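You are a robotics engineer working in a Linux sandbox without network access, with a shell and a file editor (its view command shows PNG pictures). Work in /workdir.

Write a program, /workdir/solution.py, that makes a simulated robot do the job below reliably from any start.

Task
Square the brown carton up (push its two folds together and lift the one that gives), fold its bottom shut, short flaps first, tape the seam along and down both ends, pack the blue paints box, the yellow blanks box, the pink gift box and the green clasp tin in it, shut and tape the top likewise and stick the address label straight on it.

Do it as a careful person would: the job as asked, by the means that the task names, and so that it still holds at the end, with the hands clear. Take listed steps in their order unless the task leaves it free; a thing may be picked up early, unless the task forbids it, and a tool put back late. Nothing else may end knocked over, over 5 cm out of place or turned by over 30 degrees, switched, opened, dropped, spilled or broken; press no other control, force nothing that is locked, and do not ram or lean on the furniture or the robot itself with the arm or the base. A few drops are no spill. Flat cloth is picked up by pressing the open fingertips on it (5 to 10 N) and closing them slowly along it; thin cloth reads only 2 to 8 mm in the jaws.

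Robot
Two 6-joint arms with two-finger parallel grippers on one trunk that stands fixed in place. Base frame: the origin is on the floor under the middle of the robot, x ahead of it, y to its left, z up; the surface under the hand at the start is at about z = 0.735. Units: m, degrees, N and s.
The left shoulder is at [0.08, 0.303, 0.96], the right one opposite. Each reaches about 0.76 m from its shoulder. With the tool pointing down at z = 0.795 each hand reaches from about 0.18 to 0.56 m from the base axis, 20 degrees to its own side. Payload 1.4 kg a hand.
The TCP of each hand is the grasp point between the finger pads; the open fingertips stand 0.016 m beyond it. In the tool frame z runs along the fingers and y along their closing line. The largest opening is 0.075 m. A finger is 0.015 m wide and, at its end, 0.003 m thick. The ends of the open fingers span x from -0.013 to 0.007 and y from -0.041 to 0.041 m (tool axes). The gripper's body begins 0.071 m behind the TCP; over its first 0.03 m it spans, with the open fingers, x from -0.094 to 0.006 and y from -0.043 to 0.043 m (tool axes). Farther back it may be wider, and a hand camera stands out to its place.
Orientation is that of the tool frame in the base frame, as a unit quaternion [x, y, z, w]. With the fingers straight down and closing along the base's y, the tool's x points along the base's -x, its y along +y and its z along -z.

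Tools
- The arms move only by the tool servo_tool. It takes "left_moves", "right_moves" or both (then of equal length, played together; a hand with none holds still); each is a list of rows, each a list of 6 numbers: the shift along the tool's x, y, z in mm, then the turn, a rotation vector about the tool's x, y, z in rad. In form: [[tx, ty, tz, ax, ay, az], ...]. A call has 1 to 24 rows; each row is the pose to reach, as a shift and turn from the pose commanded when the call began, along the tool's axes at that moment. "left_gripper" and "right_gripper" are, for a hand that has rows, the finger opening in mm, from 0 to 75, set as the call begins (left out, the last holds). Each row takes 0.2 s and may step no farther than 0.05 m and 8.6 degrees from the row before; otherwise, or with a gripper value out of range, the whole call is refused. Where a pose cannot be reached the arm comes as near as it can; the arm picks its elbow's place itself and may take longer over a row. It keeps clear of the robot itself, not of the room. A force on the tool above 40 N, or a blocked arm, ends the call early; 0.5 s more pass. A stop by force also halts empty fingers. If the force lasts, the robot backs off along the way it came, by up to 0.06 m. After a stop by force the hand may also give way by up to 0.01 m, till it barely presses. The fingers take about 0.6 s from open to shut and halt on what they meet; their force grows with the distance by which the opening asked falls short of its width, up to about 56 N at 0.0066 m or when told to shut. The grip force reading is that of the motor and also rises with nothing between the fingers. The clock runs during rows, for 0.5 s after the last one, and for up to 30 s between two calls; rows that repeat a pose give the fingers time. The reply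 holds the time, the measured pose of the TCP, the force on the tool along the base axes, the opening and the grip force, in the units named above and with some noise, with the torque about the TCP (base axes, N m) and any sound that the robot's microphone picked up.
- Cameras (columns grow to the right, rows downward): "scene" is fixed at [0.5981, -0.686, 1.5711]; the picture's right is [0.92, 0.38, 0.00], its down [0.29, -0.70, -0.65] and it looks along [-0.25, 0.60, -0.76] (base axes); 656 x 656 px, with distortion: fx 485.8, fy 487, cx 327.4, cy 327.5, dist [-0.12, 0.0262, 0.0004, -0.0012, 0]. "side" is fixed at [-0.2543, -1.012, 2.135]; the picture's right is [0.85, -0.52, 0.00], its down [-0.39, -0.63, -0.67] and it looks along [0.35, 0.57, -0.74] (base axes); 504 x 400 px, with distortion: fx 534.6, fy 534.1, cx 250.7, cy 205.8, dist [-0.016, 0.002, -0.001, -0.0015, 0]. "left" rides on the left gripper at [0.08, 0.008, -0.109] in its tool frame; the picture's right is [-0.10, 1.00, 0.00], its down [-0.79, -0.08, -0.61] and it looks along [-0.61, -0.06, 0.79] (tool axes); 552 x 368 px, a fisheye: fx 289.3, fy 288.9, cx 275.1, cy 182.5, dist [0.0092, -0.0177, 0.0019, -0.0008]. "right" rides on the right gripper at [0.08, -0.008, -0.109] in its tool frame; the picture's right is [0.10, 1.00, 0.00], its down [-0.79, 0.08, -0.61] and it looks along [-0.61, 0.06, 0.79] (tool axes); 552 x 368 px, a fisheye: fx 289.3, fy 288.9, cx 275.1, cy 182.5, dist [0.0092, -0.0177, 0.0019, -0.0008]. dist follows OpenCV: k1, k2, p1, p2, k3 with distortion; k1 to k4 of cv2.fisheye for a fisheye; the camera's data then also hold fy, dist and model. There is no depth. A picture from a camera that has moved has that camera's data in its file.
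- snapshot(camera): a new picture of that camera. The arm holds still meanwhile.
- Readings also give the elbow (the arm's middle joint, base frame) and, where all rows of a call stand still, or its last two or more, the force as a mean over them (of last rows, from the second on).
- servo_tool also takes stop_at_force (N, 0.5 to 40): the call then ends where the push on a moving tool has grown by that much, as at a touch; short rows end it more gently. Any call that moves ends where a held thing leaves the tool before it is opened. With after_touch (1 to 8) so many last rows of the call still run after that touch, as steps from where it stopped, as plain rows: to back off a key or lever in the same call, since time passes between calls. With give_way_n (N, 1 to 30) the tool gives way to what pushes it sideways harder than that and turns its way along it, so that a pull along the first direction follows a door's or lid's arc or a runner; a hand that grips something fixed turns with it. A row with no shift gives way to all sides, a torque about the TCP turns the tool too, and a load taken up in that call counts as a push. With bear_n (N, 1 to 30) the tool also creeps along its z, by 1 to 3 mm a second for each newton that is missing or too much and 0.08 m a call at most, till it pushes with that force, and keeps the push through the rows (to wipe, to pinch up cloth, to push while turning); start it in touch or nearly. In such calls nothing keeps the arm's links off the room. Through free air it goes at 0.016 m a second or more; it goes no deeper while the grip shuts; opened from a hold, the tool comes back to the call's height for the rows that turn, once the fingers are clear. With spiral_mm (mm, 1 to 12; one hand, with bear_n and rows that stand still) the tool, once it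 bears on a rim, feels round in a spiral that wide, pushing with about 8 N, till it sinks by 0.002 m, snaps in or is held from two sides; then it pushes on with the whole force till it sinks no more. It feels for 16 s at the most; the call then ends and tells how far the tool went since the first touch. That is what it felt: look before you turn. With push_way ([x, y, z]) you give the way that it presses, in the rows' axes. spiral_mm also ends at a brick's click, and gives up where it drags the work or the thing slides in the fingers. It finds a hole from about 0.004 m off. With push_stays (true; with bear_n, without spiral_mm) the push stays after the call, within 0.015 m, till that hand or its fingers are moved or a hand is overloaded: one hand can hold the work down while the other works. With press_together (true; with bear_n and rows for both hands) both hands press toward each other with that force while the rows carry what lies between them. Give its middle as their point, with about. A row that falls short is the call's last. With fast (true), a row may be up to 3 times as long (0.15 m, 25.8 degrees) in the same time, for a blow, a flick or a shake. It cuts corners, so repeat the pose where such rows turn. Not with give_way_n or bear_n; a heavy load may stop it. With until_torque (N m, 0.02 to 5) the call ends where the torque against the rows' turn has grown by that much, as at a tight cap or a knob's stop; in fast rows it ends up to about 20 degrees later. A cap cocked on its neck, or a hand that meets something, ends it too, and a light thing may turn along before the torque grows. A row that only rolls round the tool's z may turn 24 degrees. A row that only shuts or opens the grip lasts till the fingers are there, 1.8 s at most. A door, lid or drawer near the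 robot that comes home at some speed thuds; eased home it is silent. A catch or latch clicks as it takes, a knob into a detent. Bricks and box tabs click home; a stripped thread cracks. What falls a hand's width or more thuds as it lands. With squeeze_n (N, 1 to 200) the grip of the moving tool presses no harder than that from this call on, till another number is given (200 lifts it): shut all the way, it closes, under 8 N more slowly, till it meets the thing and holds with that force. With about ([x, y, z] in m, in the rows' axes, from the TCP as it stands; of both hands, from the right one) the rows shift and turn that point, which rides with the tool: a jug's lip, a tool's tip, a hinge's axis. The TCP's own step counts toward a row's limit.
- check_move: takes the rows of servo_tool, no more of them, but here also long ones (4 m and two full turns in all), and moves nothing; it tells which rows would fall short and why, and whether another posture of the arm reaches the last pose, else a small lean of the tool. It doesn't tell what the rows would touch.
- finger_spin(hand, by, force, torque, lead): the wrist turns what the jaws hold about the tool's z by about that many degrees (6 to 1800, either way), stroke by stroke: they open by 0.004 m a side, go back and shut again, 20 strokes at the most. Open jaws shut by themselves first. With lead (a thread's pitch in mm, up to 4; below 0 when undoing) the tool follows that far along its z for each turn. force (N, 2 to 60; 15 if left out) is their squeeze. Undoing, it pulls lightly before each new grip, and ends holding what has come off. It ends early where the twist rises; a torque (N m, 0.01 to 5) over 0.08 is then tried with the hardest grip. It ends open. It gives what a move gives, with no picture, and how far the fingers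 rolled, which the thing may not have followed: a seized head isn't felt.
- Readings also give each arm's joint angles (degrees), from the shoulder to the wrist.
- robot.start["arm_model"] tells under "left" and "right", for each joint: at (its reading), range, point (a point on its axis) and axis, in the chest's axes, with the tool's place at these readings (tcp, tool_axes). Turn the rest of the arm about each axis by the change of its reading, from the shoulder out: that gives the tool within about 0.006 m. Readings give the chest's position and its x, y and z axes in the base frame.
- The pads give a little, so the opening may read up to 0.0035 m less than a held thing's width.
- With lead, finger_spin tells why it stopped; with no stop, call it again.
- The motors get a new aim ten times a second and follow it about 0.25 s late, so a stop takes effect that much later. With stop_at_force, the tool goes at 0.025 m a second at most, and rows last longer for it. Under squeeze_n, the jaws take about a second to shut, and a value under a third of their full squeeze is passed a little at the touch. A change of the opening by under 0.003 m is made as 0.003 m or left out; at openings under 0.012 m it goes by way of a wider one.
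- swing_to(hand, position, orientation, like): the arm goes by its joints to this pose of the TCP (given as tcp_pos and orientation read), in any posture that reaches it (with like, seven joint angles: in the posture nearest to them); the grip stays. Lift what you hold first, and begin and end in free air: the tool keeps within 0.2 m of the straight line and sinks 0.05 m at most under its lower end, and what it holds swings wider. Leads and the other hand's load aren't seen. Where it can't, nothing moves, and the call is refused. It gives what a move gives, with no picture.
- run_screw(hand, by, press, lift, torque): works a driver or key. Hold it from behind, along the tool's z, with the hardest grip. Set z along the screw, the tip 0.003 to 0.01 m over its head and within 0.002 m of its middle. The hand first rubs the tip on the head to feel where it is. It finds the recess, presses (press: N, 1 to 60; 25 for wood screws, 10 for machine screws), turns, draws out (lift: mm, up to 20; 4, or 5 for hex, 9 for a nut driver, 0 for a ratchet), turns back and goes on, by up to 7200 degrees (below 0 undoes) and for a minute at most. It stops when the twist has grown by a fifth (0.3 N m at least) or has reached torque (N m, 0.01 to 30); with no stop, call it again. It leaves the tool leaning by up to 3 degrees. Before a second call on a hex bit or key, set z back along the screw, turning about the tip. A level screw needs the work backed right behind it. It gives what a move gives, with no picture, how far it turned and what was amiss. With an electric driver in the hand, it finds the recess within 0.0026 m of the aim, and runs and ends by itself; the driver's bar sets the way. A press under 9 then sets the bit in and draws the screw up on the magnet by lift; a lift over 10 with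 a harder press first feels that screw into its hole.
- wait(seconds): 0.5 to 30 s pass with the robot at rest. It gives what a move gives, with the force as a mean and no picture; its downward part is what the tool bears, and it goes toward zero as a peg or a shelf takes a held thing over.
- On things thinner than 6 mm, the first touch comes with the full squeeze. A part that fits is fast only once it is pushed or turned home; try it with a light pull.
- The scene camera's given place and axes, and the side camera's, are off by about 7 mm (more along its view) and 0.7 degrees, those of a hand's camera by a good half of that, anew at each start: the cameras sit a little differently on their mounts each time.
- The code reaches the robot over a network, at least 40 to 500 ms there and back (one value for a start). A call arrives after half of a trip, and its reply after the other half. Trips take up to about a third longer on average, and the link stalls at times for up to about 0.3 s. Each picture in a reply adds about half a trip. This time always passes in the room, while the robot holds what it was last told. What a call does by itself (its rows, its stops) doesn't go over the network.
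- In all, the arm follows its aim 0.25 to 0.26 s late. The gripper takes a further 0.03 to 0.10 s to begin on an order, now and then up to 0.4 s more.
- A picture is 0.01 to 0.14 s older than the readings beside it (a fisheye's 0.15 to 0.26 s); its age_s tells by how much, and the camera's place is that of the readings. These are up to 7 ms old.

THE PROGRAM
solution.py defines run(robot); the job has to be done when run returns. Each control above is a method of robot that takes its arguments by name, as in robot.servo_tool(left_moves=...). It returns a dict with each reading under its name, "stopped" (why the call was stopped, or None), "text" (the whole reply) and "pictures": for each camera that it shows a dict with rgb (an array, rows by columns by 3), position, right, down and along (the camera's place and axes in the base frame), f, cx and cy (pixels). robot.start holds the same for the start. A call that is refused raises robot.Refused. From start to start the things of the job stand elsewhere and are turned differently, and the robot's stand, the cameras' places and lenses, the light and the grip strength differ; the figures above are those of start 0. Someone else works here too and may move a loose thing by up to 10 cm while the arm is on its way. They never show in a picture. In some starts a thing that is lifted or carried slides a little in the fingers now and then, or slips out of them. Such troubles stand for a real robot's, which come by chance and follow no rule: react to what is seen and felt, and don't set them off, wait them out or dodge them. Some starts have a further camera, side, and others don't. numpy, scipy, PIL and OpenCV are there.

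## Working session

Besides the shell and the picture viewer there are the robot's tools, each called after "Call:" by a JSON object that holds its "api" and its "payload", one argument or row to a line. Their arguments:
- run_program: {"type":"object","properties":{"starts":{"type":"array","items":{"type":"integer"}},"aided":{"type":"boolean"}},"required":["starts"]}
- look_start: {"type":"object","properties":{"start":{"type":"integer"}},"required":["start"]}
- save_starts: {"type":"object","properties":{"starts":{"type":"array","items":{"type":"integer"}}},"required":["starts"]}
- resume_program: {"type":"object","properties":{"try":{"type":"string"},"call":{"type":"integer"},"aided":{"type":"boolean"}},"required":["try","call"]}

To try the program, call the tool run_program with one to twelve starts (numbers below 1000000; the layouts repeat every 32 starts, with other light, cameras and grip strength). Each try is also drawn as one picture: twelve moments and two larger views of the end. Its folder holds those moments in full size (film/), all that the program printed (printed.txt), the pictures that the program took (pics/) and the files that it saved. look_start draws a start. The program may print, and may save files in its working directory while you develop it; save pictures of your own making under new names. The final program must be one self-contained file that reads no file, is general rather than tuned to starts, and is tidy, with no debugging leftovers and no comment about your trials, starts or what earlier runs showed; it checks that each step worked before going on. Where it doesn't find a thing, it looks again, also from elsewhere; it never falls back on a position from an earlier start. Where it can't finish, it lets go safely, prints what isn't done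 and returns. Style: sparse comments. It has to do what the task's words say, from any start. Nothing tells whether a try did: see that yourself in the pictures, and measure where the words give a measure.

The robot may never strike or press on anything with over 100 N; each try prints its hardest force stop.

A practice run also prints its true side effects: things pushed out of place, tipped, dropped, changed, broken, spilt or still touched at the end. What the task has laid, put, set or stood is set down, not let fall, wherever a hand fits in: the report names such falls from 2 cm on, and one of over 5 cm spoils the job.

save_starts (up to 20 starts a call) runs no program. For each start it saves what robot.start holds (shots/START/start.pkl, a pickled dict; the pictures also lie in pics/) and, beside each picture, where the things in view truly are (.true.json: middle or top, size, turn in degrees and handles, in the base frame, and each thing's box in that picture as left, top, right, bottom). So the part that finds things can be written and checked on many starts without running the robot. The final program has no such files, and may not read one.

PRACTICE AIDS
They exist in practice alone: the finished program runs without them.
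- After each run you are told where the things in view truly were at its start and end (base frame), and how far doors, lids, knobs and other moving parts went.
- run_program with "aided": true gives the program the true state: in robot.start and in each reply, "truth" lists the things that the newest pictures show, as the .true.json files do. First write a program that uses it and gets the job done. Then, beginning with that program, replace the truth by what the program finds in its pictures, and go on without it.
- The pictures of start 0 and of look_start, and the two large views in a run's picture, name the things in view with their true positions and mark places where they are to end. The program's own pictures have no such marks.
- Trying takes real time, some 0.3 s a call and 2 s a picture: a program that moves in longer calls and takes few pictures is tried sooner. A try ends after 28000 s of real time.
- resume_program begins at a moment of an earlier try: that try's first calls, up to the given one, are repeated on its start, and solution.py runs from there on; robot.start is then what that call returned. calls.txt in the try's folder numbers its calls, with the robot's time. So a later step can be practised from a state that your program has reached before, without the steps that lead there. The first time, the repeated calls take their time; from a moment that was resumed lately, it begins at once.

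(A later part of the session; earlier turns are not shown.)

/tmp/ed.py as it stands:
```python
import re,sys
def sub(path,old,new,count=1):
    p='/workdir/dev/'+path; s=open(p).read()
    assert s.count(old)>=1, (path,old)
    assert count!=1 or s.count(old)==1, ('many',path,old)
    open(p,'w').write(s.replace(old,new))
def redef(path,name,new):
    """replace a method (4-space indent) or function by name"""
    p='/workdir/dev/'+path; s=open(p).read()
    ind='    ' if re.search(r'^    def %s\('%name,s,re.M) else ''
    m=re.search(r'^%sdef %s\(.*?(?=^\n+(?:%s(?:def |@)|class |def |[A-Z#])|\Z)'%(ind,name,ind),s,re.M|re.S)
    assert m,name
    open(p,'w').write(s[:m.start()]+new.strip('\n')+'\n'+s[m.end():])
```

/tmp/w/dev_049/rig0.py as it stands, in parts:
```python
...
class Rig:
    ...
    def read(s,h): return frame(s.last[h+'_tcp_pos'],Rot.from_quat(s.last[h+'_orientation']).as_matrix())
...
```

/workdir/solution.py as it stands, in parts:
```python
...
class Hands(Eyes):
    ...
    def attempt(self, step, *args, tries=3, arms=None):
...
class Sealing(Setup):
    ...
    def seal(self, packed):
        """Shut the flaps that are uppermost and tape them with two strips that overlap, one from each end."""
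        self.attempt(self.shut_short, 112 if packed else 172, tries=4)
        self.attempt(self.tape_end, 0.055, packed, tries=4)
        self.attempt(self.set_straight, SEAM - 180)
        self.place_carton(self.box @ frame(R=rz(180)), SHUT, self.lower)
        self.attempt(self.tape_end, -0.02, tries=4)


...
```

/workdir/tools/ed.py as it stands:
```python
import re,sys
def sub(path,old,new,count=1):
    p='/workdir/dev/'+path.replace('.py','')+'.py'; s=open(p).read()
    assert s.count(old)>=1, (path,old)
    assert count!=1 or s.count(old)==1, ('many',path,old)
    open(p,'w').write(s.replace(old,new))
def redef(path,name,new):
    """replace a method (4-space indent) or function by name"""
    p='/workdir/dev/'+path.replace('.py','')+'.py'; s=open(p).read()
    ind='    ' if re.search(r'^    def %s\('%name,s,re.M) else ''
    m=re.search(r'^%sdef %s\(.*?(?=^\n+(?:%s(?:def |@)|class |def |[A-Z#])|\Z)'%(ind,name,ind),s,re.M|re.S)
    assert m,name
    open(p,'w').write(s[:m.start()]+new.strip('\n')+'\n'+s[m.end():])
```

View /tmp/a.png

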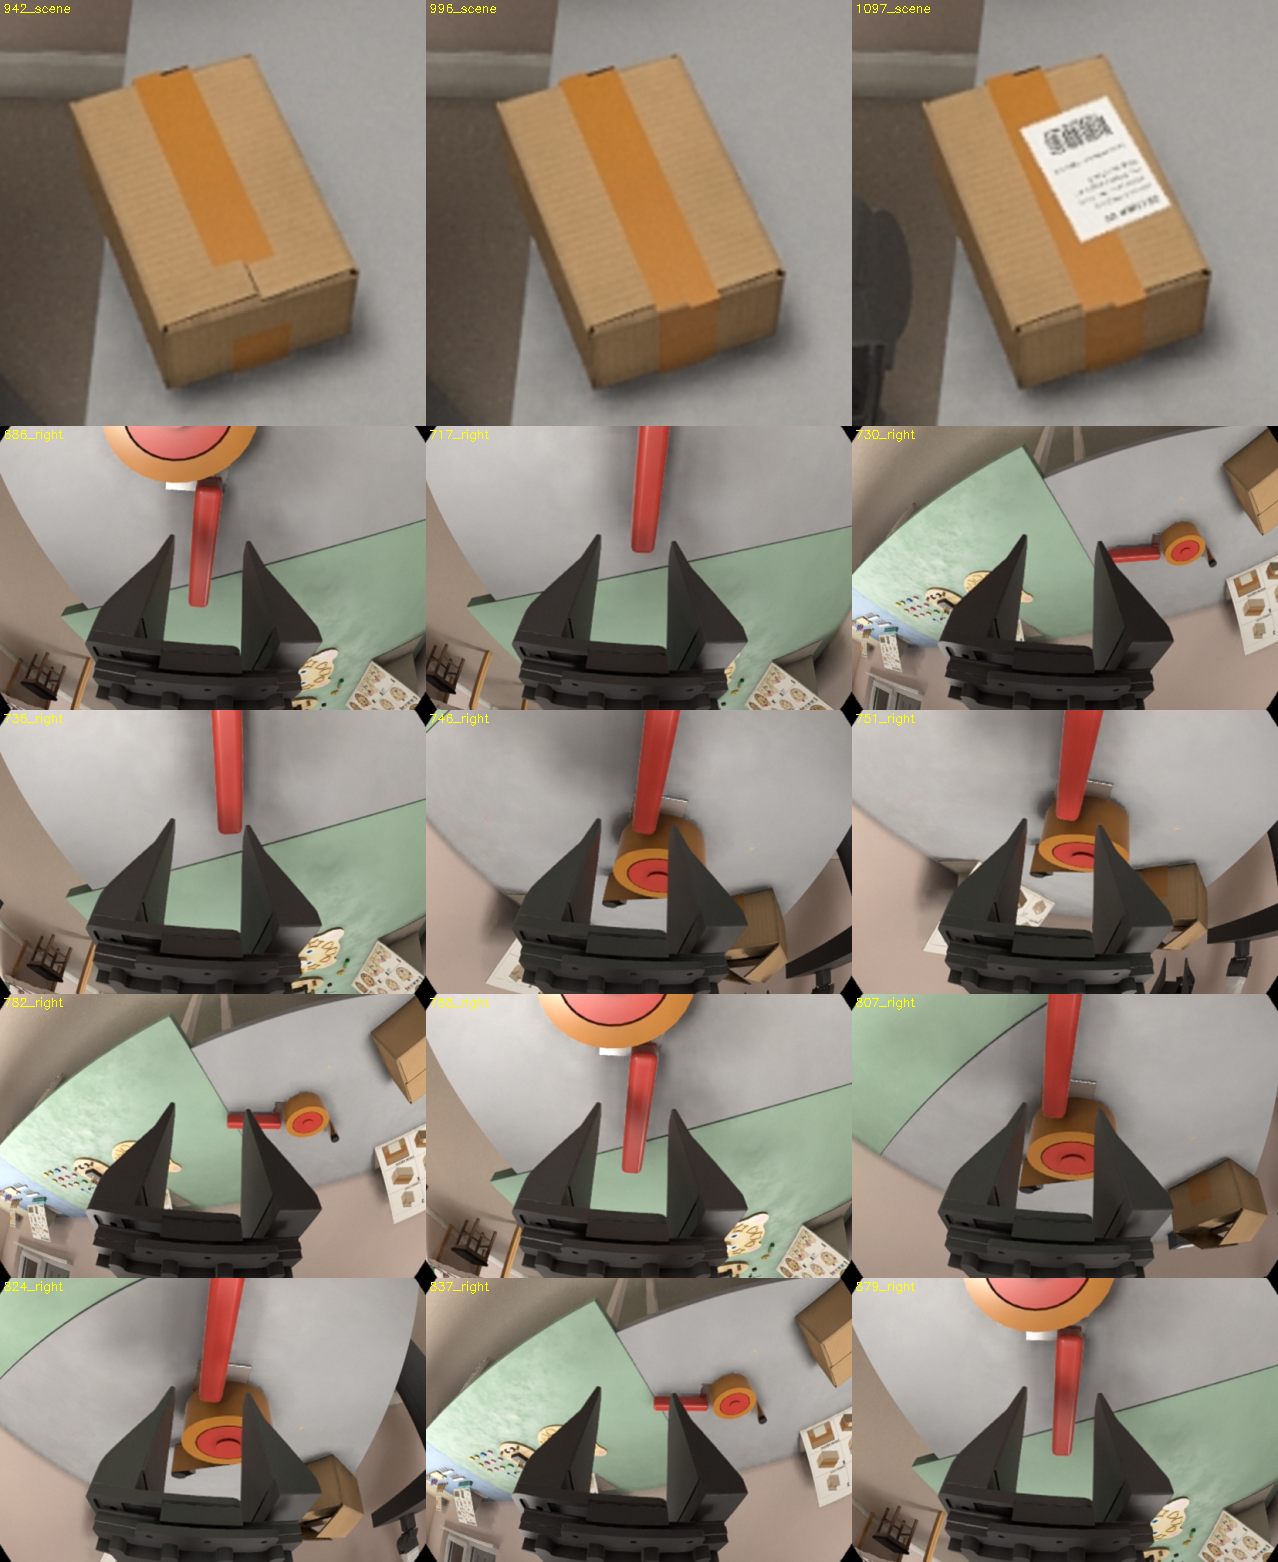

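```bash
cd /workdir && cmp solution.py old/clean_107.py && python3 - <<'E'
exec(open('tools/ed.py').read())
sub('seal',"self.attempt(self.tape_end, 0.055, packed, tries=4)","self.attempt(self.tape_end, 0.055, packed, tries=7)")
sub('seal',"self.attempt(self.tape_end, -0.02, tries=4)","self.attempt(self.tape_end, -0.02, tries=7)")
E
python3 tools/build.py dbg; cat tools/st.sh; cat dev/harness.py
```

```text
#!/bin/bash
for d in /workdir/runs/${1}*/; do echo "== $(basename $d)"; grep "^!!\|FAILED\|real time\|^STOP\|  label\|  feeder\|  not \|leant\|^slide" $d/log.txt | cut -c1-${2:-150} | uniq -c | head -${3:-16}; grep "  inside" $d/log.txt | awk '{printf "%s %d ",$2,$3}'; grep -E "^[0-9]+ carton" $d/log.txt | grep -m1 -oE "\[ *-?[0-9]+\. +-?[0-9]+\. +0\. +0\. +0\. +0\.\]" >/dev/null; echo; done
import pickle, os, sys, time, traceback
import numpy as np
np.set_printoptions(precision=3,suppress=True,linewidth=200)
_log=None
def say(*a):
    global _log
    if _log is None: _log=open('log.txt','w')
    print(*a,file=_log,flush=True)
class Spy:
    """Counts calls, logs replies and keeps the newest truth."""
    def __init__(s,robot,n=0):
        s._r=robot; s.peeking=0; s.start=robot.start; s.Refused=robot.Refused; s.n=n; s.truth={}; s.log=[]; s._take(robot.start)
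    def _take(s,r):
        for t in r.get('truth') or []: s.truth[t['name']]=dict(t,n=s.n)
    def __getattr__(s,name):
        if name.startswith('__'): raise AttributeError(name)
        f=getattr(s._r,name)
        def g(**k):
            r=f(**k); s.n+=1; s._take(r); s.last=r
            extra=[l for l in r['text'].split('\n') if not l.startswith(('clock','left_','right_','chest','left joints','right joints','stops so far','stopped in row'))]
            if name!='snapshot' and (extra or r.get('stopped')): say('  [%d]'%s.n,name,r.get('stopped'),extra,*(['of',len(k.get('left_moves') or k.get('right_moves') or [])] if r.get('stopped') else []))
            return r
        return g
    def saw(s,c,pic):
        import cv2
        os.makedirs('snaps',exist_ok=True); p=s.last['pictures'][c]
        pickle.dump(({k:v for k,v in p.items() if k!='rgb'},pic.T,pic.blind.astype(np.float32),pic.cast,s.last.get('truth')),open(f'snaps/{s.n:04d}_{c}.pkl','wb')); cv2.imwrite(f'snaps/{s.n:04d}_{c}.png',p['rgb'][:,:,::-1])
    def judge(s,name,fit):
        import vt
        x=vt.true_x(s.truth,name); d=None if x is None else np.r_[(fit.x-x)[:2]*1000,vt.wrap((fit.x-x)[2],vt.SIGNS[name][3] or 1e-9)].round(1)
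        say(s.n,'saw',name,fit.x,'%.2f/%d'%(fit.support,fit.count),'err',d)
    def peek(s):
        if not getattr(s,'peeking',0): return ''
        s.snapshot(camera='scene'); return s.carton()
    def gun(s,arm,B):
        if not getattr(s,'peeking',0): return ''
        import seal as M
        s.snapshot(camera='scene'); t=s.truth.get('red tape gun')
        if not t or t['n']!=s.n or not t.get('handles'): return s.carton()
        G=arm.pose@M.inv(arm.hold); c=M.vec(*t['centre']); d=M.unit(M.vec(*t['handles'][0])-c); m=G[:3,:3]@M.unit(M.vec(-.093,-.018,0))
        T=M.frame(c,M.Rot.from_rotvec(np.cross(m,d)).as_matrix()@G[:3,:3]); a=s.truth.get('brown carton')
        Bt=B
        if a and a['n']==s.n:
            c=min((M.vec(*a['centre'])+M.rz(a['yaw'])@M.vec(0,k,0) for k in (.075,-.075)),key=lambda c:np.linalg.norm(c-B[:3,3])); h=M.heading(B[:3,0])
            Bt=M.frame(c,M.rz(h+M.wrap(a['yaw']-h,180)))
        X=(M.inv(Bt)@T)[:3,0]
        return 'TRUE %s tilt %.0f'%(((M.at(M.inv(Bt)@T,(.142,-.05,0))-(0,0,.053))*1000).round(0),np.degrees(np.arctan2(-X[2],-X[0])))
    def judge_carton(s,pics,shape,fit):
        import vt,cv2
        os.makedirs('fits',exist_ok=True)
        cv2.imwrite(f'fits/{s.n:04d}.jpg',np.hstack([vt.crop(vt.show(pic,shape,fit.x),pic,shape.corners(fit.x).reshape(-1,3).mean(0),130) for pic in pics]))
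        each=[vt.Fit([pic],shape,fit.x,[1e-6]+[0]*(len(fit.x)-1),(2.5,)) for pic in pics]
        say(s.n,'carton',fit.x[:2],fit.x[2:].round(0),*['%.2f/%d/%.1f'%(f.support,f.count,f.shown) for f in each],'|',s.carton())
    def __getstate__(s): return {}
    def __setstate__(s,d): pass
    def carton(s):
        o=[]
        for k,t in s.truth.items():
            if 'carton' in k and t['n']>=s.n-2:
                k=k.replace('brown carton','').strip()
                if 'now' in t: abs(t['now'])>2.5 and o.append(''.join(w[0] for w in k.split())+('k' if k.startswith('back') else '')+'=%g'%t['now'])
                elif not k: o.append('C%s y%g t%g'%(t['centre'],t['yaw'],t['tilt']))
                else: pass
        return ' '.join(sorted(o))
def keep(g,tag=''):
    os.makedirs('ck',exist_ok=True); pickle.dump(g,open(f'ck/{g.robot.n}.pkl','wb')); say(f'== checkpoint {g.robot.n} {tag}')
def again(robot,run,n):
    g=pickle.load(open(f'/workdir/runs/{run}/ck/{n}.pkl','rb')); g.robot=Spy(robot,n)
    import rig
    if not hasattr(g,'home'): g.home={'gun':g.gun_home}; g.spot=g.park
    for a in g.arms:
        a.span=a.span or a.width
        if not hasattr(a,'asked'): a.asked=rig.inverse(a.side,a.sent)[0]
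    if not hasattr(g,'fixed'): g.fixed,g.askew,g.watching={'scene':g.scene},{'scene':g.askew},['scene']
    if type(robot).__name__=='Dry': robot.adopt(g,run,n)
    return g
def guarded(f):
    def run(robot):
        t=time.time(); trace()
        try: f(robot)
        except Exception: say(traceback.format_exc()); print('EXC',traceback.format_exc()[-600 if type(robot).__name__=='Dry' else -90:])
        say('real time',round(time.time()-t))
    return run

def trace():
    import rig
    plain=rig.Rig.send; f=open('trace.txt','w')
    def send(g,orders,jaws=None,**k):
        n=g.robot.n; aims={a:a.aim.copy() for a in orders}; plain(g,orders,jaws,**k); ok=1
        who=[x.name for x in traceback.extract_stack()[-6:-1] if x.name not in('run','<module>','<genexpr>','<lambda>')]
        for a in orders: print(n+1,g.robot.n,'/'.join(who[-3:]),a.name[0],len(orders[a]),'ok' if ok else 'STOP','q',aims[a].round(0),'dq',(a.link(a.motor,a.way)-aims[a]).round(1),'push',a.push.round(1),'P',a.pressing.round(1),'F',a.force,'lag',round(1000*rig.apart(a.sent,a.read)[0]),'w',a.width,file=f,flush=True)
        return ok
    rig.Rig.send=send
```

Call:
{"api": "run_program", "payload": {
  "starts": [335,325,326,327,329,333],
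  "aided": true
}}

```text
start 335: the program ran to its end; ended at 1561 s after 895 calls; force stops 0; side effects: none; picture: runs/109_start335/film.png
truly, at the start (base frame, m): blue paints box middle [0.721, 0.328, 0.754], turned -168.0 degrees; brown carton inside top [0.434, 0.215, 0.813], turned -85.0 degrees; yellow blanks box middle [0.428, 0.571, 0.752], turned 84.0 degrees; pink gift box middle [0.444, 0.447, 0.749], turned -104.0 degrees; green clasp tin middle [0.407, -0.383, 0.752], turned -133.0 degrees; address label middle [0.564, 0.503, 0.81], turned -117.0 degrees; brown carton back bottom flap middle [0.402, 0.062, 0.746], turned to 0.0 degrees (shut 90.0, open 0.0); brown carton right bottom flap middle [0.409, 0.028, 0.739], turned to -0.0 degrees (shut 90.0, open 0.0); brown carton back wall middle [0.491, 0.069, 0.746], turned to 178.0 degrees (shut 90.0, open 0.0); brown carton right wall middle [0.494, 0.034, 0.739], turned to 2.0 degrees (shut 90.0, open 0.0); brown carton front bottom flap middle [0.39, 0.212, 0.737], turned to 0.0 degrees (shut 90.0, open 0.0); brown carton left bottom flap middle [0.391, 0.247, 0.743], turned to 0.0 degrees (shut 90.0, open 0.0); brown carton right top flap middle [0.578, 0.041, 0.739], turned to -0.0 degrees (shut 90.0, open 0.0); brown carton back top flap middle [0.579, 0.077, 0.746], turned to 0.0 degrees (shut 90.0, open 0.0); brown carton left wall middle [0.476, 0.254, 0.743], turned to 2.0 degrees (shut 90.0, open 0.0); brown carton front top flap middle [0.567, 0.226, 0.737], turned to 0.0 degrees (shut 90.0, open 0.0)
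truly, at the end (base frame, m): brown carton middle [0.356, -0.027, 0.787], turned 114.0 degrees; address label middle [0.452, 0.013, 0.84], turned -154.0 degrees; brown carton right top flap middle [0.397, 0.068, 0.834], turned to 89.9 degrees (shut 90.0, open 0.0); brown carton right wall middle [0.383, 0.104, 0.787], turned to 91.9 degrees (shut 90.0, open 0.0); brown carton left top flap middle [0.459, -0.065, 0.833], turned to 92.1 degrees (shut 90.0, open 0.0); brown carton front top flap middle [0.391, -0.012, 0.838], turned to 90.2 degrees (shut 90.0, open 0.0); brown carton left wall middle [0.473, -0.101, 0.787], turned to 91.9 degrees (shut 90.0, open 0.0); brown carton back top flap middle [0.464, 0.015, 0.838], turned to 90.2 degrees (shut 90.0, open 0.0); brown carton back wall middle [0.499, 0.03, 0.787], turned to 88.1 degrees (shut 90.0, open 0.0); label feeder middle [0.587, 0.491, 0.772], turned -116.0 degrees
truly, parts that move: brown carton back bottom flap turns from 90 (shut) to 0 (open) degrees: 0 at the start, -15.7 to 90.4 on the way, 90 at the end; brown carton right bottom flap turns from 90 (shut) to 0 (open) degrees: -0 at the start, -0 to 172 on the way, 89.7 at the end; brown carton back wall turns from 90 (shut) to 0 (open) degrees: 178 at the start, 45 to 178 on the way, 88.1 at the end; brown carton right wall turns from 90 (shut) to 0 (open) degrees: 2 at the start, 2 to 135 on the way, 91.9 at the end; brown carton front bottom flap turns from 90 (shut) to 0 (open) degrees: 0 at the start, -7.3 to 90.4 on the way, 90 at the end; brown carton left bottom flap turns from 90 (shut) to 0 (open) degrees: 0 at the start, 0 to 170.2 on the way, 89.7 at the end; brown carton right top flap turns from 90 (shut) to 0 (open) degrees: -0 at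 the start, -0 to 112.2 on the way, 89.9 at the end; brown carton back top flap turns from 90 (shut) to 0 (open) degrees: 0 at the start, -15.3 to 90.4 on the way, 90.2 at the end
The carton is packed, sealed and labelled.

start 325: the program ran to its end; ended at 1227 s after 666 calls; force stops 1, the hardest at 40 N; side effects: none; picture: runs/109_start325/film.png
truly, at the start (base frame, m): brown carton middle [0.39, -0.026, 0.737], turned -63.0 degrees; blue paints box middle [0.416, 0.391, 0.754], turned -98.0 degrees; brown carton inside top [0.35, -0.046, 0.813], turned -63.0 degrees; yellow blanks box middle [0.274, 0.345, 0.752], turned -63.0 degrees; pink gift box middle [0.387, 0.171, 0.749], turned 169.0 degrees; green clasp tin middle [0.338, -0.509, 0.752], turned 127.0 degrees; address label middle [0.533, 0.211, 0.81], turned -83.0 degrees; brown carton front bottom flap middle [0.311, -0.066, 0.737], turned to 0.0 degrees (shut 90.0, open 0.0); brown carton left bottom flap middle [0.298, -0.033, 0.743], turned to 0.0 degrees (shut 90.0, open 0.0); brown carton back bottom flap middle [0.38, -0.2, 0.746], turned to 0.0 degrees (shut 90.0, open 0.0); brown carton left wall middle [0.374, 0.005, 0.743], turned to 2.0 degrees (shut 90.0, open 0.0); brown carton back wall middle [0.459, -0.159, 0.746], turned to 178.0 degrees (shut 90.0, open 0.0); label feeder middle [0.559, 0.214, 0.772], turned -83.0 degrees; brown carton right bottom flap middle [0.399, -0.229, 0.739], turned to -0.0 degrees (shut 90.0, open 0.0); brown carton left top flap middle [0.449, 0.044, 0.743], turned to 0.0 degrees (shut 90.0, open 0.0); brown carton front top flap middle [0.469, 0.015, 0.737], turned to 0.0 degrees (shut 90.0, open 0.0)
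truly, at the end (base frame, m): brown carton middle [0.533, 0.087, 0.787], turned -66.0 degrees; blue paints box middle [0.454, -0.009, 0.761], turned 114.0 degrees; yellow blanks box middle [0.51, 0.057, 0.758], turned -64.0 degrees; pink gift box middle [0.513, 0.021, 0.791], turned 113.0 degrees; green clasp tin middle [0.338, -0.512, 0.752], turned 125.0 degrees; address label middle [0.533, 0.214, 0.82], turned -83.0 degrees; brown carton left top flap middle [0.429, 0.134, 0.861], turned to 46.2 degrees (shut 90.0, open 0.0); brown carton left wall middle [0.418, 0.159, 0.787], turned to 90.2 degrees (shut 90.0, open 0.0); brown carton back top flap middle [0.392, 0.025, 0.876], turned to -1.5 degrees (shut 90.0, open 0.0); brown carton front top flap middle [0.534, 0.087, 0.876], turned to -1.4 degrees (shut 90.0, open 0.0); brown carton left bottom flap middle [0.433, 0.124, 0.74], turned to 89.8 degrees (shut 90.0, open 0.0); brown carton back wall middle [0.392, 0.026, 0.787], turned to 89.8 degrees (shut 90.0, open 0.0); label feeder middle [0.559, 0.215, 0.772], turned -83.0 degrees; brown carton back bottom flap middle [0.427, 0.041, 0.737], turned to 90.0 degrees (shut 90.0, open 0.0); brown carton front bottom flap middle [0.498, 0.072, 0.737], turned to 90.1 degrees (shut 90.0, open 0.0)
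truly, parts that move: brown carton front bottom flap turns from 90 (shut) to 0 (open) degrees: 0 at the start, -7.8 to 90.5 on the way, 90.1 at the end; brown carton left bottom flap turns from 90 (shut) to 0 (open) degrees: 0 at the start, 0 to 171.4 on the way, 89.8 at the end; brown carton back bottom flap turns from 90 (shut) to 0 (open) degrees: 0 at the start, -16.3 to 90.5 on the way, 90 at the end; brown carton left wall turns from 90 (shut) to 0 (open) degrees: 2 at the start, 2 to 135 on the way, 90.2 at the end; brown carton back wall turns from 90 (shut) to 0 (open) degrees: 178 at the start, 45 to 178 on the way, 89.8 at the end; brown carton right bottom flap turns from 90 (shut) to 0 (open) degrees: -0 at the start, -0.5 to 172 on the way, 89.8 at the end; brown carton left top flap turns from 90 (shut) to 0 (open) degrees: 0 at the start, 0 to 86.9 on the way, 46.2 at the end; brown carton front top flap turns from 90 (shut) to 0 (open) degrees: 0 at the start, -1.4 to 1.9 on the way, -1.4 at the end
Stopped because the green clasp tin does not go in. Not done: packing; shutting and taping the top; putting the tape gun back; labelling.

start 326: the program ran to its end; ended at 1631 s after 962 calls; force stops 0; side effects: none; picture: runs/109_start326/film.png
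truly, at the start (base frame, m): blue paints box middle [0.506, 0.427, 0.754], turned 167.0 degrees; brown carton inside top [0.489, 0.224, 0.813], turned -83.0 degrees; yellow blanks box middle [0.409, 0.4, 0.752], turned -86.0 degrees; pink gift box middle [0.446, 0.547, 0.749], turned 120.0 degrees; green clasp tin middle [0.581, -0.476, 0.752], turned 93.0 degrees; address label middle [0.62, 0.466, 0.81], turned -98.0 degrees; brown carton back bottom flap middle [0.463, 0.069, 0.746], turned to 0.0 degrees (shut 90.0, open 0.0); brown carton right bottom flap middle [0.471, 0.035, 0.739], turned to -0.0 degrees (shut 90.0, open 0.0); brown carton left bottom flap middle [0.444, 0.253, 0.743], turned to 0.0 degrees (shut 90.0, open 0.0); brown carton front bottom flap middle [0.445, 0.218, 0.737], turned to 0.0 degrees (shut 90.0, open 0.0); brown carton back wall middle [0.551, 0.08, 0.746], turned to 178.0 degrees (shut 90.0, open 0.0); brown carton left wall middle [0.529, 0.264, 0.743], turned to 2.0 degrees (shut 90.0, open 0.0); brown carton right wall middle [0.556, 0.045, 0.739], turned to 2.0 degrees (shut 90.0, open 0.0); brown carton left top flap middle [0.613, 0.274, 0.743], turned to 0.0 degrees (shut 90.0, open 0.0); brown carton back top flap middle [0.639, 0.091, 0.746], turned to 0.0 degrees (shut 90.0, open 0.0); brown carton right top flap middle [0.64, 0.056, 0.739], turned to -0.0 degrees (shut 90.0, open 0.0)
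truly, at the end (base frame, m): brown carton middle [0.353, -0.025, 0.787], turned 113.0 degrees; address label middle [0.444, 0.016, 0.84], turned -156.0 degrees; brown carton right top flap middle [0.395, 0.071, 0.834], turned to 89.9 degrees (shut 90.0, open 0.0); brown carton left top flap middle [0.454, -0.063, 0.832], turned to 92.6 degrees (shut 90.0, open 0.0); brown carton front top flap middle [0.388, -0.01, 0.838], turned to 89.9 degrees (shut 90.0, open 0.0); brown carton left wall middle [0.468, -0.099, 0.787], turned to 91.3 degrees (shut 90.0, open 0.0); brown carton back top flap middle [0.461, 0.018, 0.838], turned to 90.2 degrees (shut 90.0, open 0.0); red tape gun middle [0.551, -0.276, 0.764], turned 11.0 degrees; brown carton back wall middle [0.496, 0.033, 0.787], turned to 88.7 degrees (shut 90.0, open 0.0)
truly, parts that move: brown carton back bottom flap turns from 90 (shut) to 0 (open) degrees: 0 at the start, -16 to 90.6 on the way, 90 at the end; brown carton right bottom flap turns from 90 (shut) to 0 (open) degrees: -0 at the start, -0 to 172 on the way, 89.7 at the end; brown carton left bottom flap turns from 90 (shut) to 0 (open) degrees: 0 at the start, 0 to 171.6 on the way, 89.7 at the end; brown carton front bottom flap turns from 90 (shut) to 0 (open) degrees: 0 at the start, -7.2 to 90.4 on the way, 90 at the end; brown carton back wall turns from 90 (shut) to 0 (open) degrees: 178 at the start, 45 to 178 on the way, 88.7 at the end; brown carton left wall turns from 90 (shut) to 0 (open) degrees: 2 at the start, 2 to 135 on the way, 91.3 at the end; brown carton right wall turns from 90 (shut) to 0 (open) degrees: 2 at the start, 2 to 102.2 on the way, 91.3 at the end; brown carton left top flap turns from 90 (shut) to 0 (open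) degrees: 0 at the start, 0 to 172 on the way, 92.6 at the end
The carton is packed, sealed and labelled.

start 327: the program ran to its end; ended at 1617 s after 883 calls; force stops 0; side effects: none; picture: runs/109_start327/film.png
truly, at the start (base frame, m): brown carton middle [0.48, 0.179, 0.737], turned -78.0 degrees; blue paints box middle [0.351, 0.621, 0.754], turned -109.0 degrees; brown carton inside top [0.437, 0.17, 0.813], turned -78.0 degrees; yellow blanks box middle [0.312, 0.498, 0.752], turned -115.0 degrees; pink gift box middle [0.322, 0.356, 0.749], turned -93.0 degrees; green clasp tin middle [0.366, -0.316, 0.752], turned 95.0 degrees; address label middle [0.586, 0.451, 0.81], turned -67.0 degrees; brown carton back bottom flap middle [0.425, 0.014, 0.746], turned to 0.0 degrees (shut 90.0, open 0.0); brown carton left bottom flap middle [0.39, 0.195, 0.743], turned to 0.0 degrees (shut 90.0, open 0.0); brown carton right bottom flap middle [0.437, -0.02, 0.739], turned to -0.0 degrees (shut 90.0, open 0.0); brown carton front bottom flap middle [0.394, 0.16, 0.737], turned to 0.0 degrees (shut 90.0, open 0.0); brown carton left wall middle [0.473, 0.213, 0.743], turned to 2.0 degrees (shut 90.0, open 0.0); brown carton back wall middle [0.512, 0.032, 0.746], turned to 178.0 degrees (shut 90.0, open 0.0); brown carton right wall middle [0.52, -0.002, 0.739], turned to 2.0 degrees (shut 90.0, open 0.0); red tape gun middle [0.497, -0.167, 0.764], turned 2.0 degrees; brown carton left top flap middle [0.556, 0.231, 0.743], turned to 0.0 degrees (shut 90.0, open 0.0)
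truly, at the end (base frame, m): brown carton middle [0.352, -0.029, 0.787], turned 112.0 degrees; address label middle [0.45, 0.01, 0.84], turned -158.0 degrees; brown carton right top flap middle [0.395, 0.069, 0.834], turned to 89.9 degrees (shut 90.0, open 0.0); brown carton right wall middle [0.381, 0.104, 0.787], turned to 89.8 degrees (shut 90.0, open 0.0); brown carton left top flap middle [0.451, -0.068, 0.832], turned to 93.7 degrees (shut 90.0, open 0.0); brown carton front top flap middle [0.388, -0.014, 0.838], turned to 90.0 degrees (shut 90.0, open 0.0); brown carton left wall middle [0.466, -0.103, 0.787], turned to 89.8 degrees (shut 90.0, open 0.0); brown carton back top flap middle [0.459, 0.015, 0.838], turned to 90.2 degrees (shut 90.0, open 0.0); red tape gun middle [0.494, -0.168, 0.764], turned 3.0 degrees; brown carton back wall middle [0.494, 0.03, 0.787], turned to 90.2 degrees (shut 90.0, open 0.0)
truly, parts that move: brown carton back bottom flap turns from 90 (shut) to 0 (open) degrees: 0 at the start, -16 to 90.6 on the way, 90 at the end; brown carton left bottom flap turns from 90 (shut) to 0 (open) degrees: 0 at the start, 0 to 172 on the way, 89.7 at the end; brown carton right bottom flap turns from 90 (shut) to 0 (open) degrees: -0 at the start, -0 to 172 on the way, 89.7 at the end; brown carton front bottom flap turns from 90 (shut) to 0 (open) degrees: 0 at the start, -8 to 90.6 on the way, 90 at the end; brown carton left wall turns from 90 (shut) to 0 (open) degrees: 2 at the start, 2 to 135 on the way, 89.8 at the end; brown carton back wall turns from 90 (shut) to 0 (open) degrees: 178 at the start, 45 to 178 on the way, 90.2 at the end; brown carton right wall turns from 90 (shut) to 0 (open) degrees: 2 at the start, 2 to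 135 on the way, 89.8 at the end; brown carton left top flap turns from 90 (shut) to 0 (open) degrees: 0 at the start, 0 to 172 on the way, 93.7 at the end
The carton is packed, sealed and labelled.

start 329: the program ran to its end; ended at 1198 s after 502 calls; force stops 0; side effects: none; picture: runs/109_start329/film.png
truly, at the start (base frame, m): blue paints box middle [0.411, 0.397, 0.754], turned 154.0 degrees; brown carton inside top [0.364, 0.136, 0.813], turned -98.0 degrees; yellow blanks box middle [0.3, 0.392, 0.752], turned -117.0 degrees; pink gift box middle [0.281, 0.281, 0.749], turned 51.0 degrees; green clasp tin middle [0.296, -0.416, 0.752], turned 100.0 degrees; address label middle [0.606, 0.353, 0.81], turned -89.0 degrees; brown carton back bottom flap middle [0.301, -0.007, 0.746], turned to 0.0 degrees (shut 90.0, open 0.0); brown carton right bottom flap middle [0.3, -0.042, 0.739], turned to -0.0 degrees (shut 90.0, open 0.0); brown carton back wall middle [0.389, -0.019, 0.746], turned to 178.0 degrees (shut 90.0, open 0.0); brown carton right wall middle [0.384, -0.054, 0.739], turned to 2.0 degrees (shut 90.0, open 0.0); brown carton front bottom flap middle [0.321, 0.141, 0.737], turned to 0.0 degrees (shut 90.0, open 0.0); brown carton left bottom flap middle [0.329, 0.176, 0.743], turned to 0.0 degrees (shut 90.0, open 0.0); brown carton back top flap middle [0.477, -0.031, 0.746], turned to 0.0 degrees (shut 90.0, open 0.0); brown carton right top flap middle [0.468, -0.065, 0.739], turned to -0.0 degrees (shut 90.0, open 0.0); brown carton left wall middle [0.413, 0.164, 0.743], turned to 2.0 degrees (shut 90.0, open 0.0); brown carton front top flap middle [0.497, 0.118, 0.737], turned to 0.0 degrees (shut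 90.0, open 0.0)
truly, at the end (base frame, m): brown carton middle [0.491, 0.034, 0.861], turned 116.0 degrees; blue paints box middle [0.411, 0.397, 0.754], turned 154.0 degrees; brown carton inside top [0.422, 0.001, 0.906], turned 116.0 degrees; yellow blanks box middle [0.3, 0.392, 0.752], turned -117.0 degrees; pink gift box middle [0.281, 0.281, 0.749], turned 51.0 degrees; green clasp tin middle [0.296, -0.416, 0.752], turned 100.0 degrees; address label middle [0.606, 0.353, 0.81], turned -89.0 degrees; brown carton right wall middle [0.373, 0.102, 0.861], turned to 89.8 degrees (shut 90.0, open 0.0); brown carton right bottom flap middle [0.39, 0.067, 0.905], turned to 95.2 degrees (shut 90.0, open 0.0); brown carton left bottom flap middle [0.454, -0.066, 0.905], turned to 95.5 degrees (shut 90.0, open 0.0); brown carton back wall middle [0.352, -0.032, 0.861], turned to 90.2 degrees (shut 90.0, open 0.0); brown carton back bottom flap middle [0.387, -0.016, 0.912], turned to 90.6 degrees (shut 90.0, open 0.0); brown carton left wall middle [0.47, -0.1, 0.861], turned to 89.8 degrees (shut 90.0, open 0.0); brown carton right top flap middle [0.374, 0.102, 0.777], turned to -0.0 degrees (shut 90.0, open 0.0); brown carton front bottom flap middle [0.457, 0.017, 0.912], turned to 90.7 degrees (shut 90.0, open 0.0); brown carton left top flap middle [0.47, -0.099, 0.777], turned to 1.0 degrees (shut 90.0, open 0.0)
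truly, parts that move: brown carton back bottom flap turns from 90 (shut) to 0 (open) degrees: 0 at the start, -15.9 to 90.7 on the way, 90.6 at the end; brown carton right bottom flap turns from 90 (shut) to 0 (open) degrees: -0 at the start, -0 to 172 on the way, 95.2 at the end; brown carton back wall turns from 90 (shut) to 0 (open) degrees: 178 at the start, 45 to 178 on the way, 90.2 at the end; brown carton right wall turns from 90 (shut) to 0 (open) degrees: 2 at the start, 2 to 135 on the way, 89.8 at the end; brown carton front bottom flap turns from 90 (shut) to 0 (open) degrees: 0 at the start, -6.9 to 90.7 on the way, 90.7 at the end; brown carton left bottom flap turns from 90 (shut) to 0 (open) degrees: 0 at the start, 0 to 172 on the way, 95.5 at the end; brown carton back top flap turns from 90 (shut) to 0 (open) degrees: 0 at the start, -0.1 to 13.2 on the way, 2.1 at the end; brown carton right top flap turns from 90 (shut) to 0 (open) degrees: -0 at the start, -0 to -0 on the way, -0 at the end
Stopped because the tape gun cannot be taken as it lies. Not done: shutting and taping the bottom; turning the carton upright; packing; shutting and taping the top; putting the tape gun back; labelling.

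start 333: the program ran to its end; ended at 1413 s after 909 calls; force stops 0; side effects: none; picture: runs/109_start333/film.png
truly, at the start (base frame, m): brown carton middle [0.423, 0.124, 0.737], turned -90.0 degrees; blue paints box middle [0.303, 0.412, 0.754], turned -15.0 degrees; brown carton inside top [0.378, 0.124, 0.813], turned -90.0 degrees; yellow blanks box middle [0.374, 0.301, 0.752], turned 98.0 degrees; pink gift box middle [0.462, 0.449, 0.749], turned 175.0 degrees; green clasp tin middle [0.291, -0.452, 0.752], turned 125.0 degrees; address label middle [0.558, 0.384, 0.81], turned -90.0 degrees; brown carton back bottom flap middle [0.334, -0.026, 0.746], turned to 0.0 degrees (shut 90.0, open 0.0); brown carton right bottom flap middle [0.338, -0.061, 0.739], turned to -0.0 degrees (shut 90.0, open 0.0); brown carton front bottom flap middle [0.334, 0.124, 0.737], turned to 0.0 degrees (shut 90.0, open 0.0); brown carton back wall middle [0.423, -0.026, 0.746], turned to 178.0 degrees (shut 90.0, open 0.0); brown carton left bottom flap middle [0.338, 0.159, 0.743], turned to 0.0 degrees (shut 90.0, open 0.0); brown carton right wall middle [0.423, -0.061, 0.739], turned to 2.0 degrees (shut 90.0, open 0.0); brown carton left wall middle [0.423, 0.159, 0.743], turned to 2.0 degrees (shut 90.0, open 0.0); label feeder middle [0.584, 0.384, 0.772], turned -90.0 degrees; brown carton back top flap middle [0.512, -0.026, 0.746], turned to 0.0 degrees (shut 90.0, open 0.0)
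truly, at the end (base frame, m): brown carton middle [0.36, -0.027, 0.787], turned 112.0 degrees; address label middle [0.452, 0.009, 0.84], turned -159.0 degrees; brown carton right top flap middle [0.403, 0.07, 0.834], turned to 90.0 degrees (shut 90.0, open 0.0); brown carton right wall middle [0.389, 0.105, 0.787], turned to 90.0 degrees (shut 90.0, open 0.0); brown carton front top flap middle [0.395, -0.013, 0.838], turned to 90.1 degrees (shut 90.0, open 0.0); brown carton back top flap middle [0.467, 0.016, 0.838], turned to 90.3 degrees (shut 90.0, open 0.0); label feeder middle [0.584, 0.384, 0.772], turned -90.0 degrees; brown carton back wall middle [0.502, 0.03, 0.787], turned to 90.0 degrees (shut 90.0, open 0.0)
truly, parts that move: brown carton back bottom flap turns from 90 (shut) to 0 (open) degrees: 0 at the start, -15.5 to 90.5 on the way, 90 at the end; brown carton right bottom flap turns from 90 (shut) to 0 (open) degrees: -0 at the start, -0 to 172 on the way, 89.7 at the end; brown carton front bottom flap turns from 90 (shut) to 0 (open) degrees: 0 at the start, -8 to 90.5 on the way, 90 at the end; brown carton back wall turns from 90 (shut) to 0 (open) degrees: 178 at the start, 45 to 178 on the way, 90 at the end; brown carton left bottom flap turns from 90 (shut) to 0 (open) degrees: 0 at the start, 0 to 172 on the way, 89.7 at the end; brown carton right wall turns from 90 (shut) to 0 (open) degrees: 2 at the start, 2 to 135 on the way, 90 at the end; brown carton left wall turns from 90 (shut) to 0 (open) degrees: 2 at the start, 2 to 135 on the way, 90 at the end; brown carton back top flap turns from 90 (shut) to 0 (open) degrees: 0 at the start, -17.7 to 90.4 on the way, 90.3 at the end
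The carton is packed, sealed and labelled.
```

```bash
cd /workdir; tools/st.sh 109 130 14
```

```text
== 109_start325
      1   not green (array([ 0.329, -0.511,  0.   ]), np.float64(0.66), 54, np.float64(0.98))
      1 STOP stopped in row 7 (left hand): the force on the tool passed its limit at 40 N (the readings are from after the stop); the comm
      1 !! square_up () the force on the tool passed its limit at 40 N (the readings are from after the stop)
      2 !! stow ('yellow',) the yellow blanks box does not go in
      4 !! stow ('green',) the green clasp tin does not go in
      1 FAILED packing the green clasp tin does not go in Traceback (most recent call last):
      1 real time 1324
blue 101 yellow 55 pink 49 
== 109_start326
      1   not gun (array([  0.434,  -0.45 , -79.736]), np.float64(0.48), 74, np.float64(0.71))
      1   not gun (array([  0.431,  -0.458, -78.608]), np.float64(0.37), 57, np.float64(0.72))
      1   feeder 0.04312995947631342 1.0
      1   label [ 0.003 -0.023] -0.033629970541909415 1.0 87 0.9803921568627451
      1 real time 1833
blue 94 yellow 32 pink 42 green 37 
== 109_start327
      1   feeder 0.020872690209320612 1.0
      1   label [-0.001 -0.029] -0.36914481970866575 1.0 86 0.9803921568627451
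      1 real time 1810
blue 71 yellow 38 pink 43 green 36 
== 109_start329
      1 STOP stopped in row 18 (right hand): the held thing left the tool; the commanded pose is now the measured one
      1 !! move_gun (array([  0.4 ,  -0.47, -95.  ]),) the held thing left the tool
      2   not gun (array([  0.663,  -0.362, 196.015]), np.float64(0.58), 63, np.float64(0.99))
      2   not gun (array([  0.668,  -0.359, 198.538]), np.float64(0.44), 58, np.float64(0.79))
      2   not gun (array([  0.663,  -0.362, 196.018]), np.float64(0.58), 63, np.float64(0.99))
      2   not gun (array([  0.665,  -0.357, 197.971]), np.float64(0.54), 68, np.float64(0.81))
      2   not gun (array([  0.663,  -0.362, 195.996]), np.float64(0.58), 63, np.float64(0.99))
      2   not gun (array([  0.304,   0.27 , 113.246]), np.float64(0.12), 13, np.float64(0.62))
      2 !! move_gun (array([  0.4 ,  -0.47, -95.  ]),) the tape gun cannot be taken as it lies
      2   not gun (array([  0.663,  -0.362, 196.028]), np.float64(0.58), 63, np.float64(0.99))
      2   not gun (array([  0.667,  -0.362, 198.468]), np.float64(0.41), 54, np.float64(0.8))
      2   not gun (array([  0.663,  -0.362, 196.045]), np.float64(0.58), 63, np.float64(0.99))
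      2   not gun (array([  0.292,   0.298, 103.904]), np.float64(0.11), 12, np.float64(0.63))
      1 !! move_gun (array([  0.4 ,  -0.47, -95.  ]),) the tape gun cannot be taken as it lies

== 109_start333
      1   not gun (array([   0.545,   -0.473, -110.646]), np.float64(0.48), 69, np.float64(0.68))
      1   feeder 0.2240565823657172 1.0
      1   label [-0.002 -0.023] -0.7798524390169064 1.0 88 0.9818181818181818
      1 real time 1610
blue 93 yellow 26 pink 59 green 39 
== 109_start335
      1 slide blue [-0.09  -0.004  0.   ] [-1.839 73.92  41.564 29.879  2.576 86.66 ]
      1   not gun (array([ 0.587, -0.313, 64.33 ]), np.float64(0.49), 71, np.float64(0.68))
      1   feeder 0.025024357300052154 1.0
      1   label [ 0.001 -0.028] 1.8639470081780871 1.0 80 0.9803921568627451
      1 real time 1740
blue 83 yellow 37 pink 27 green 35 
```

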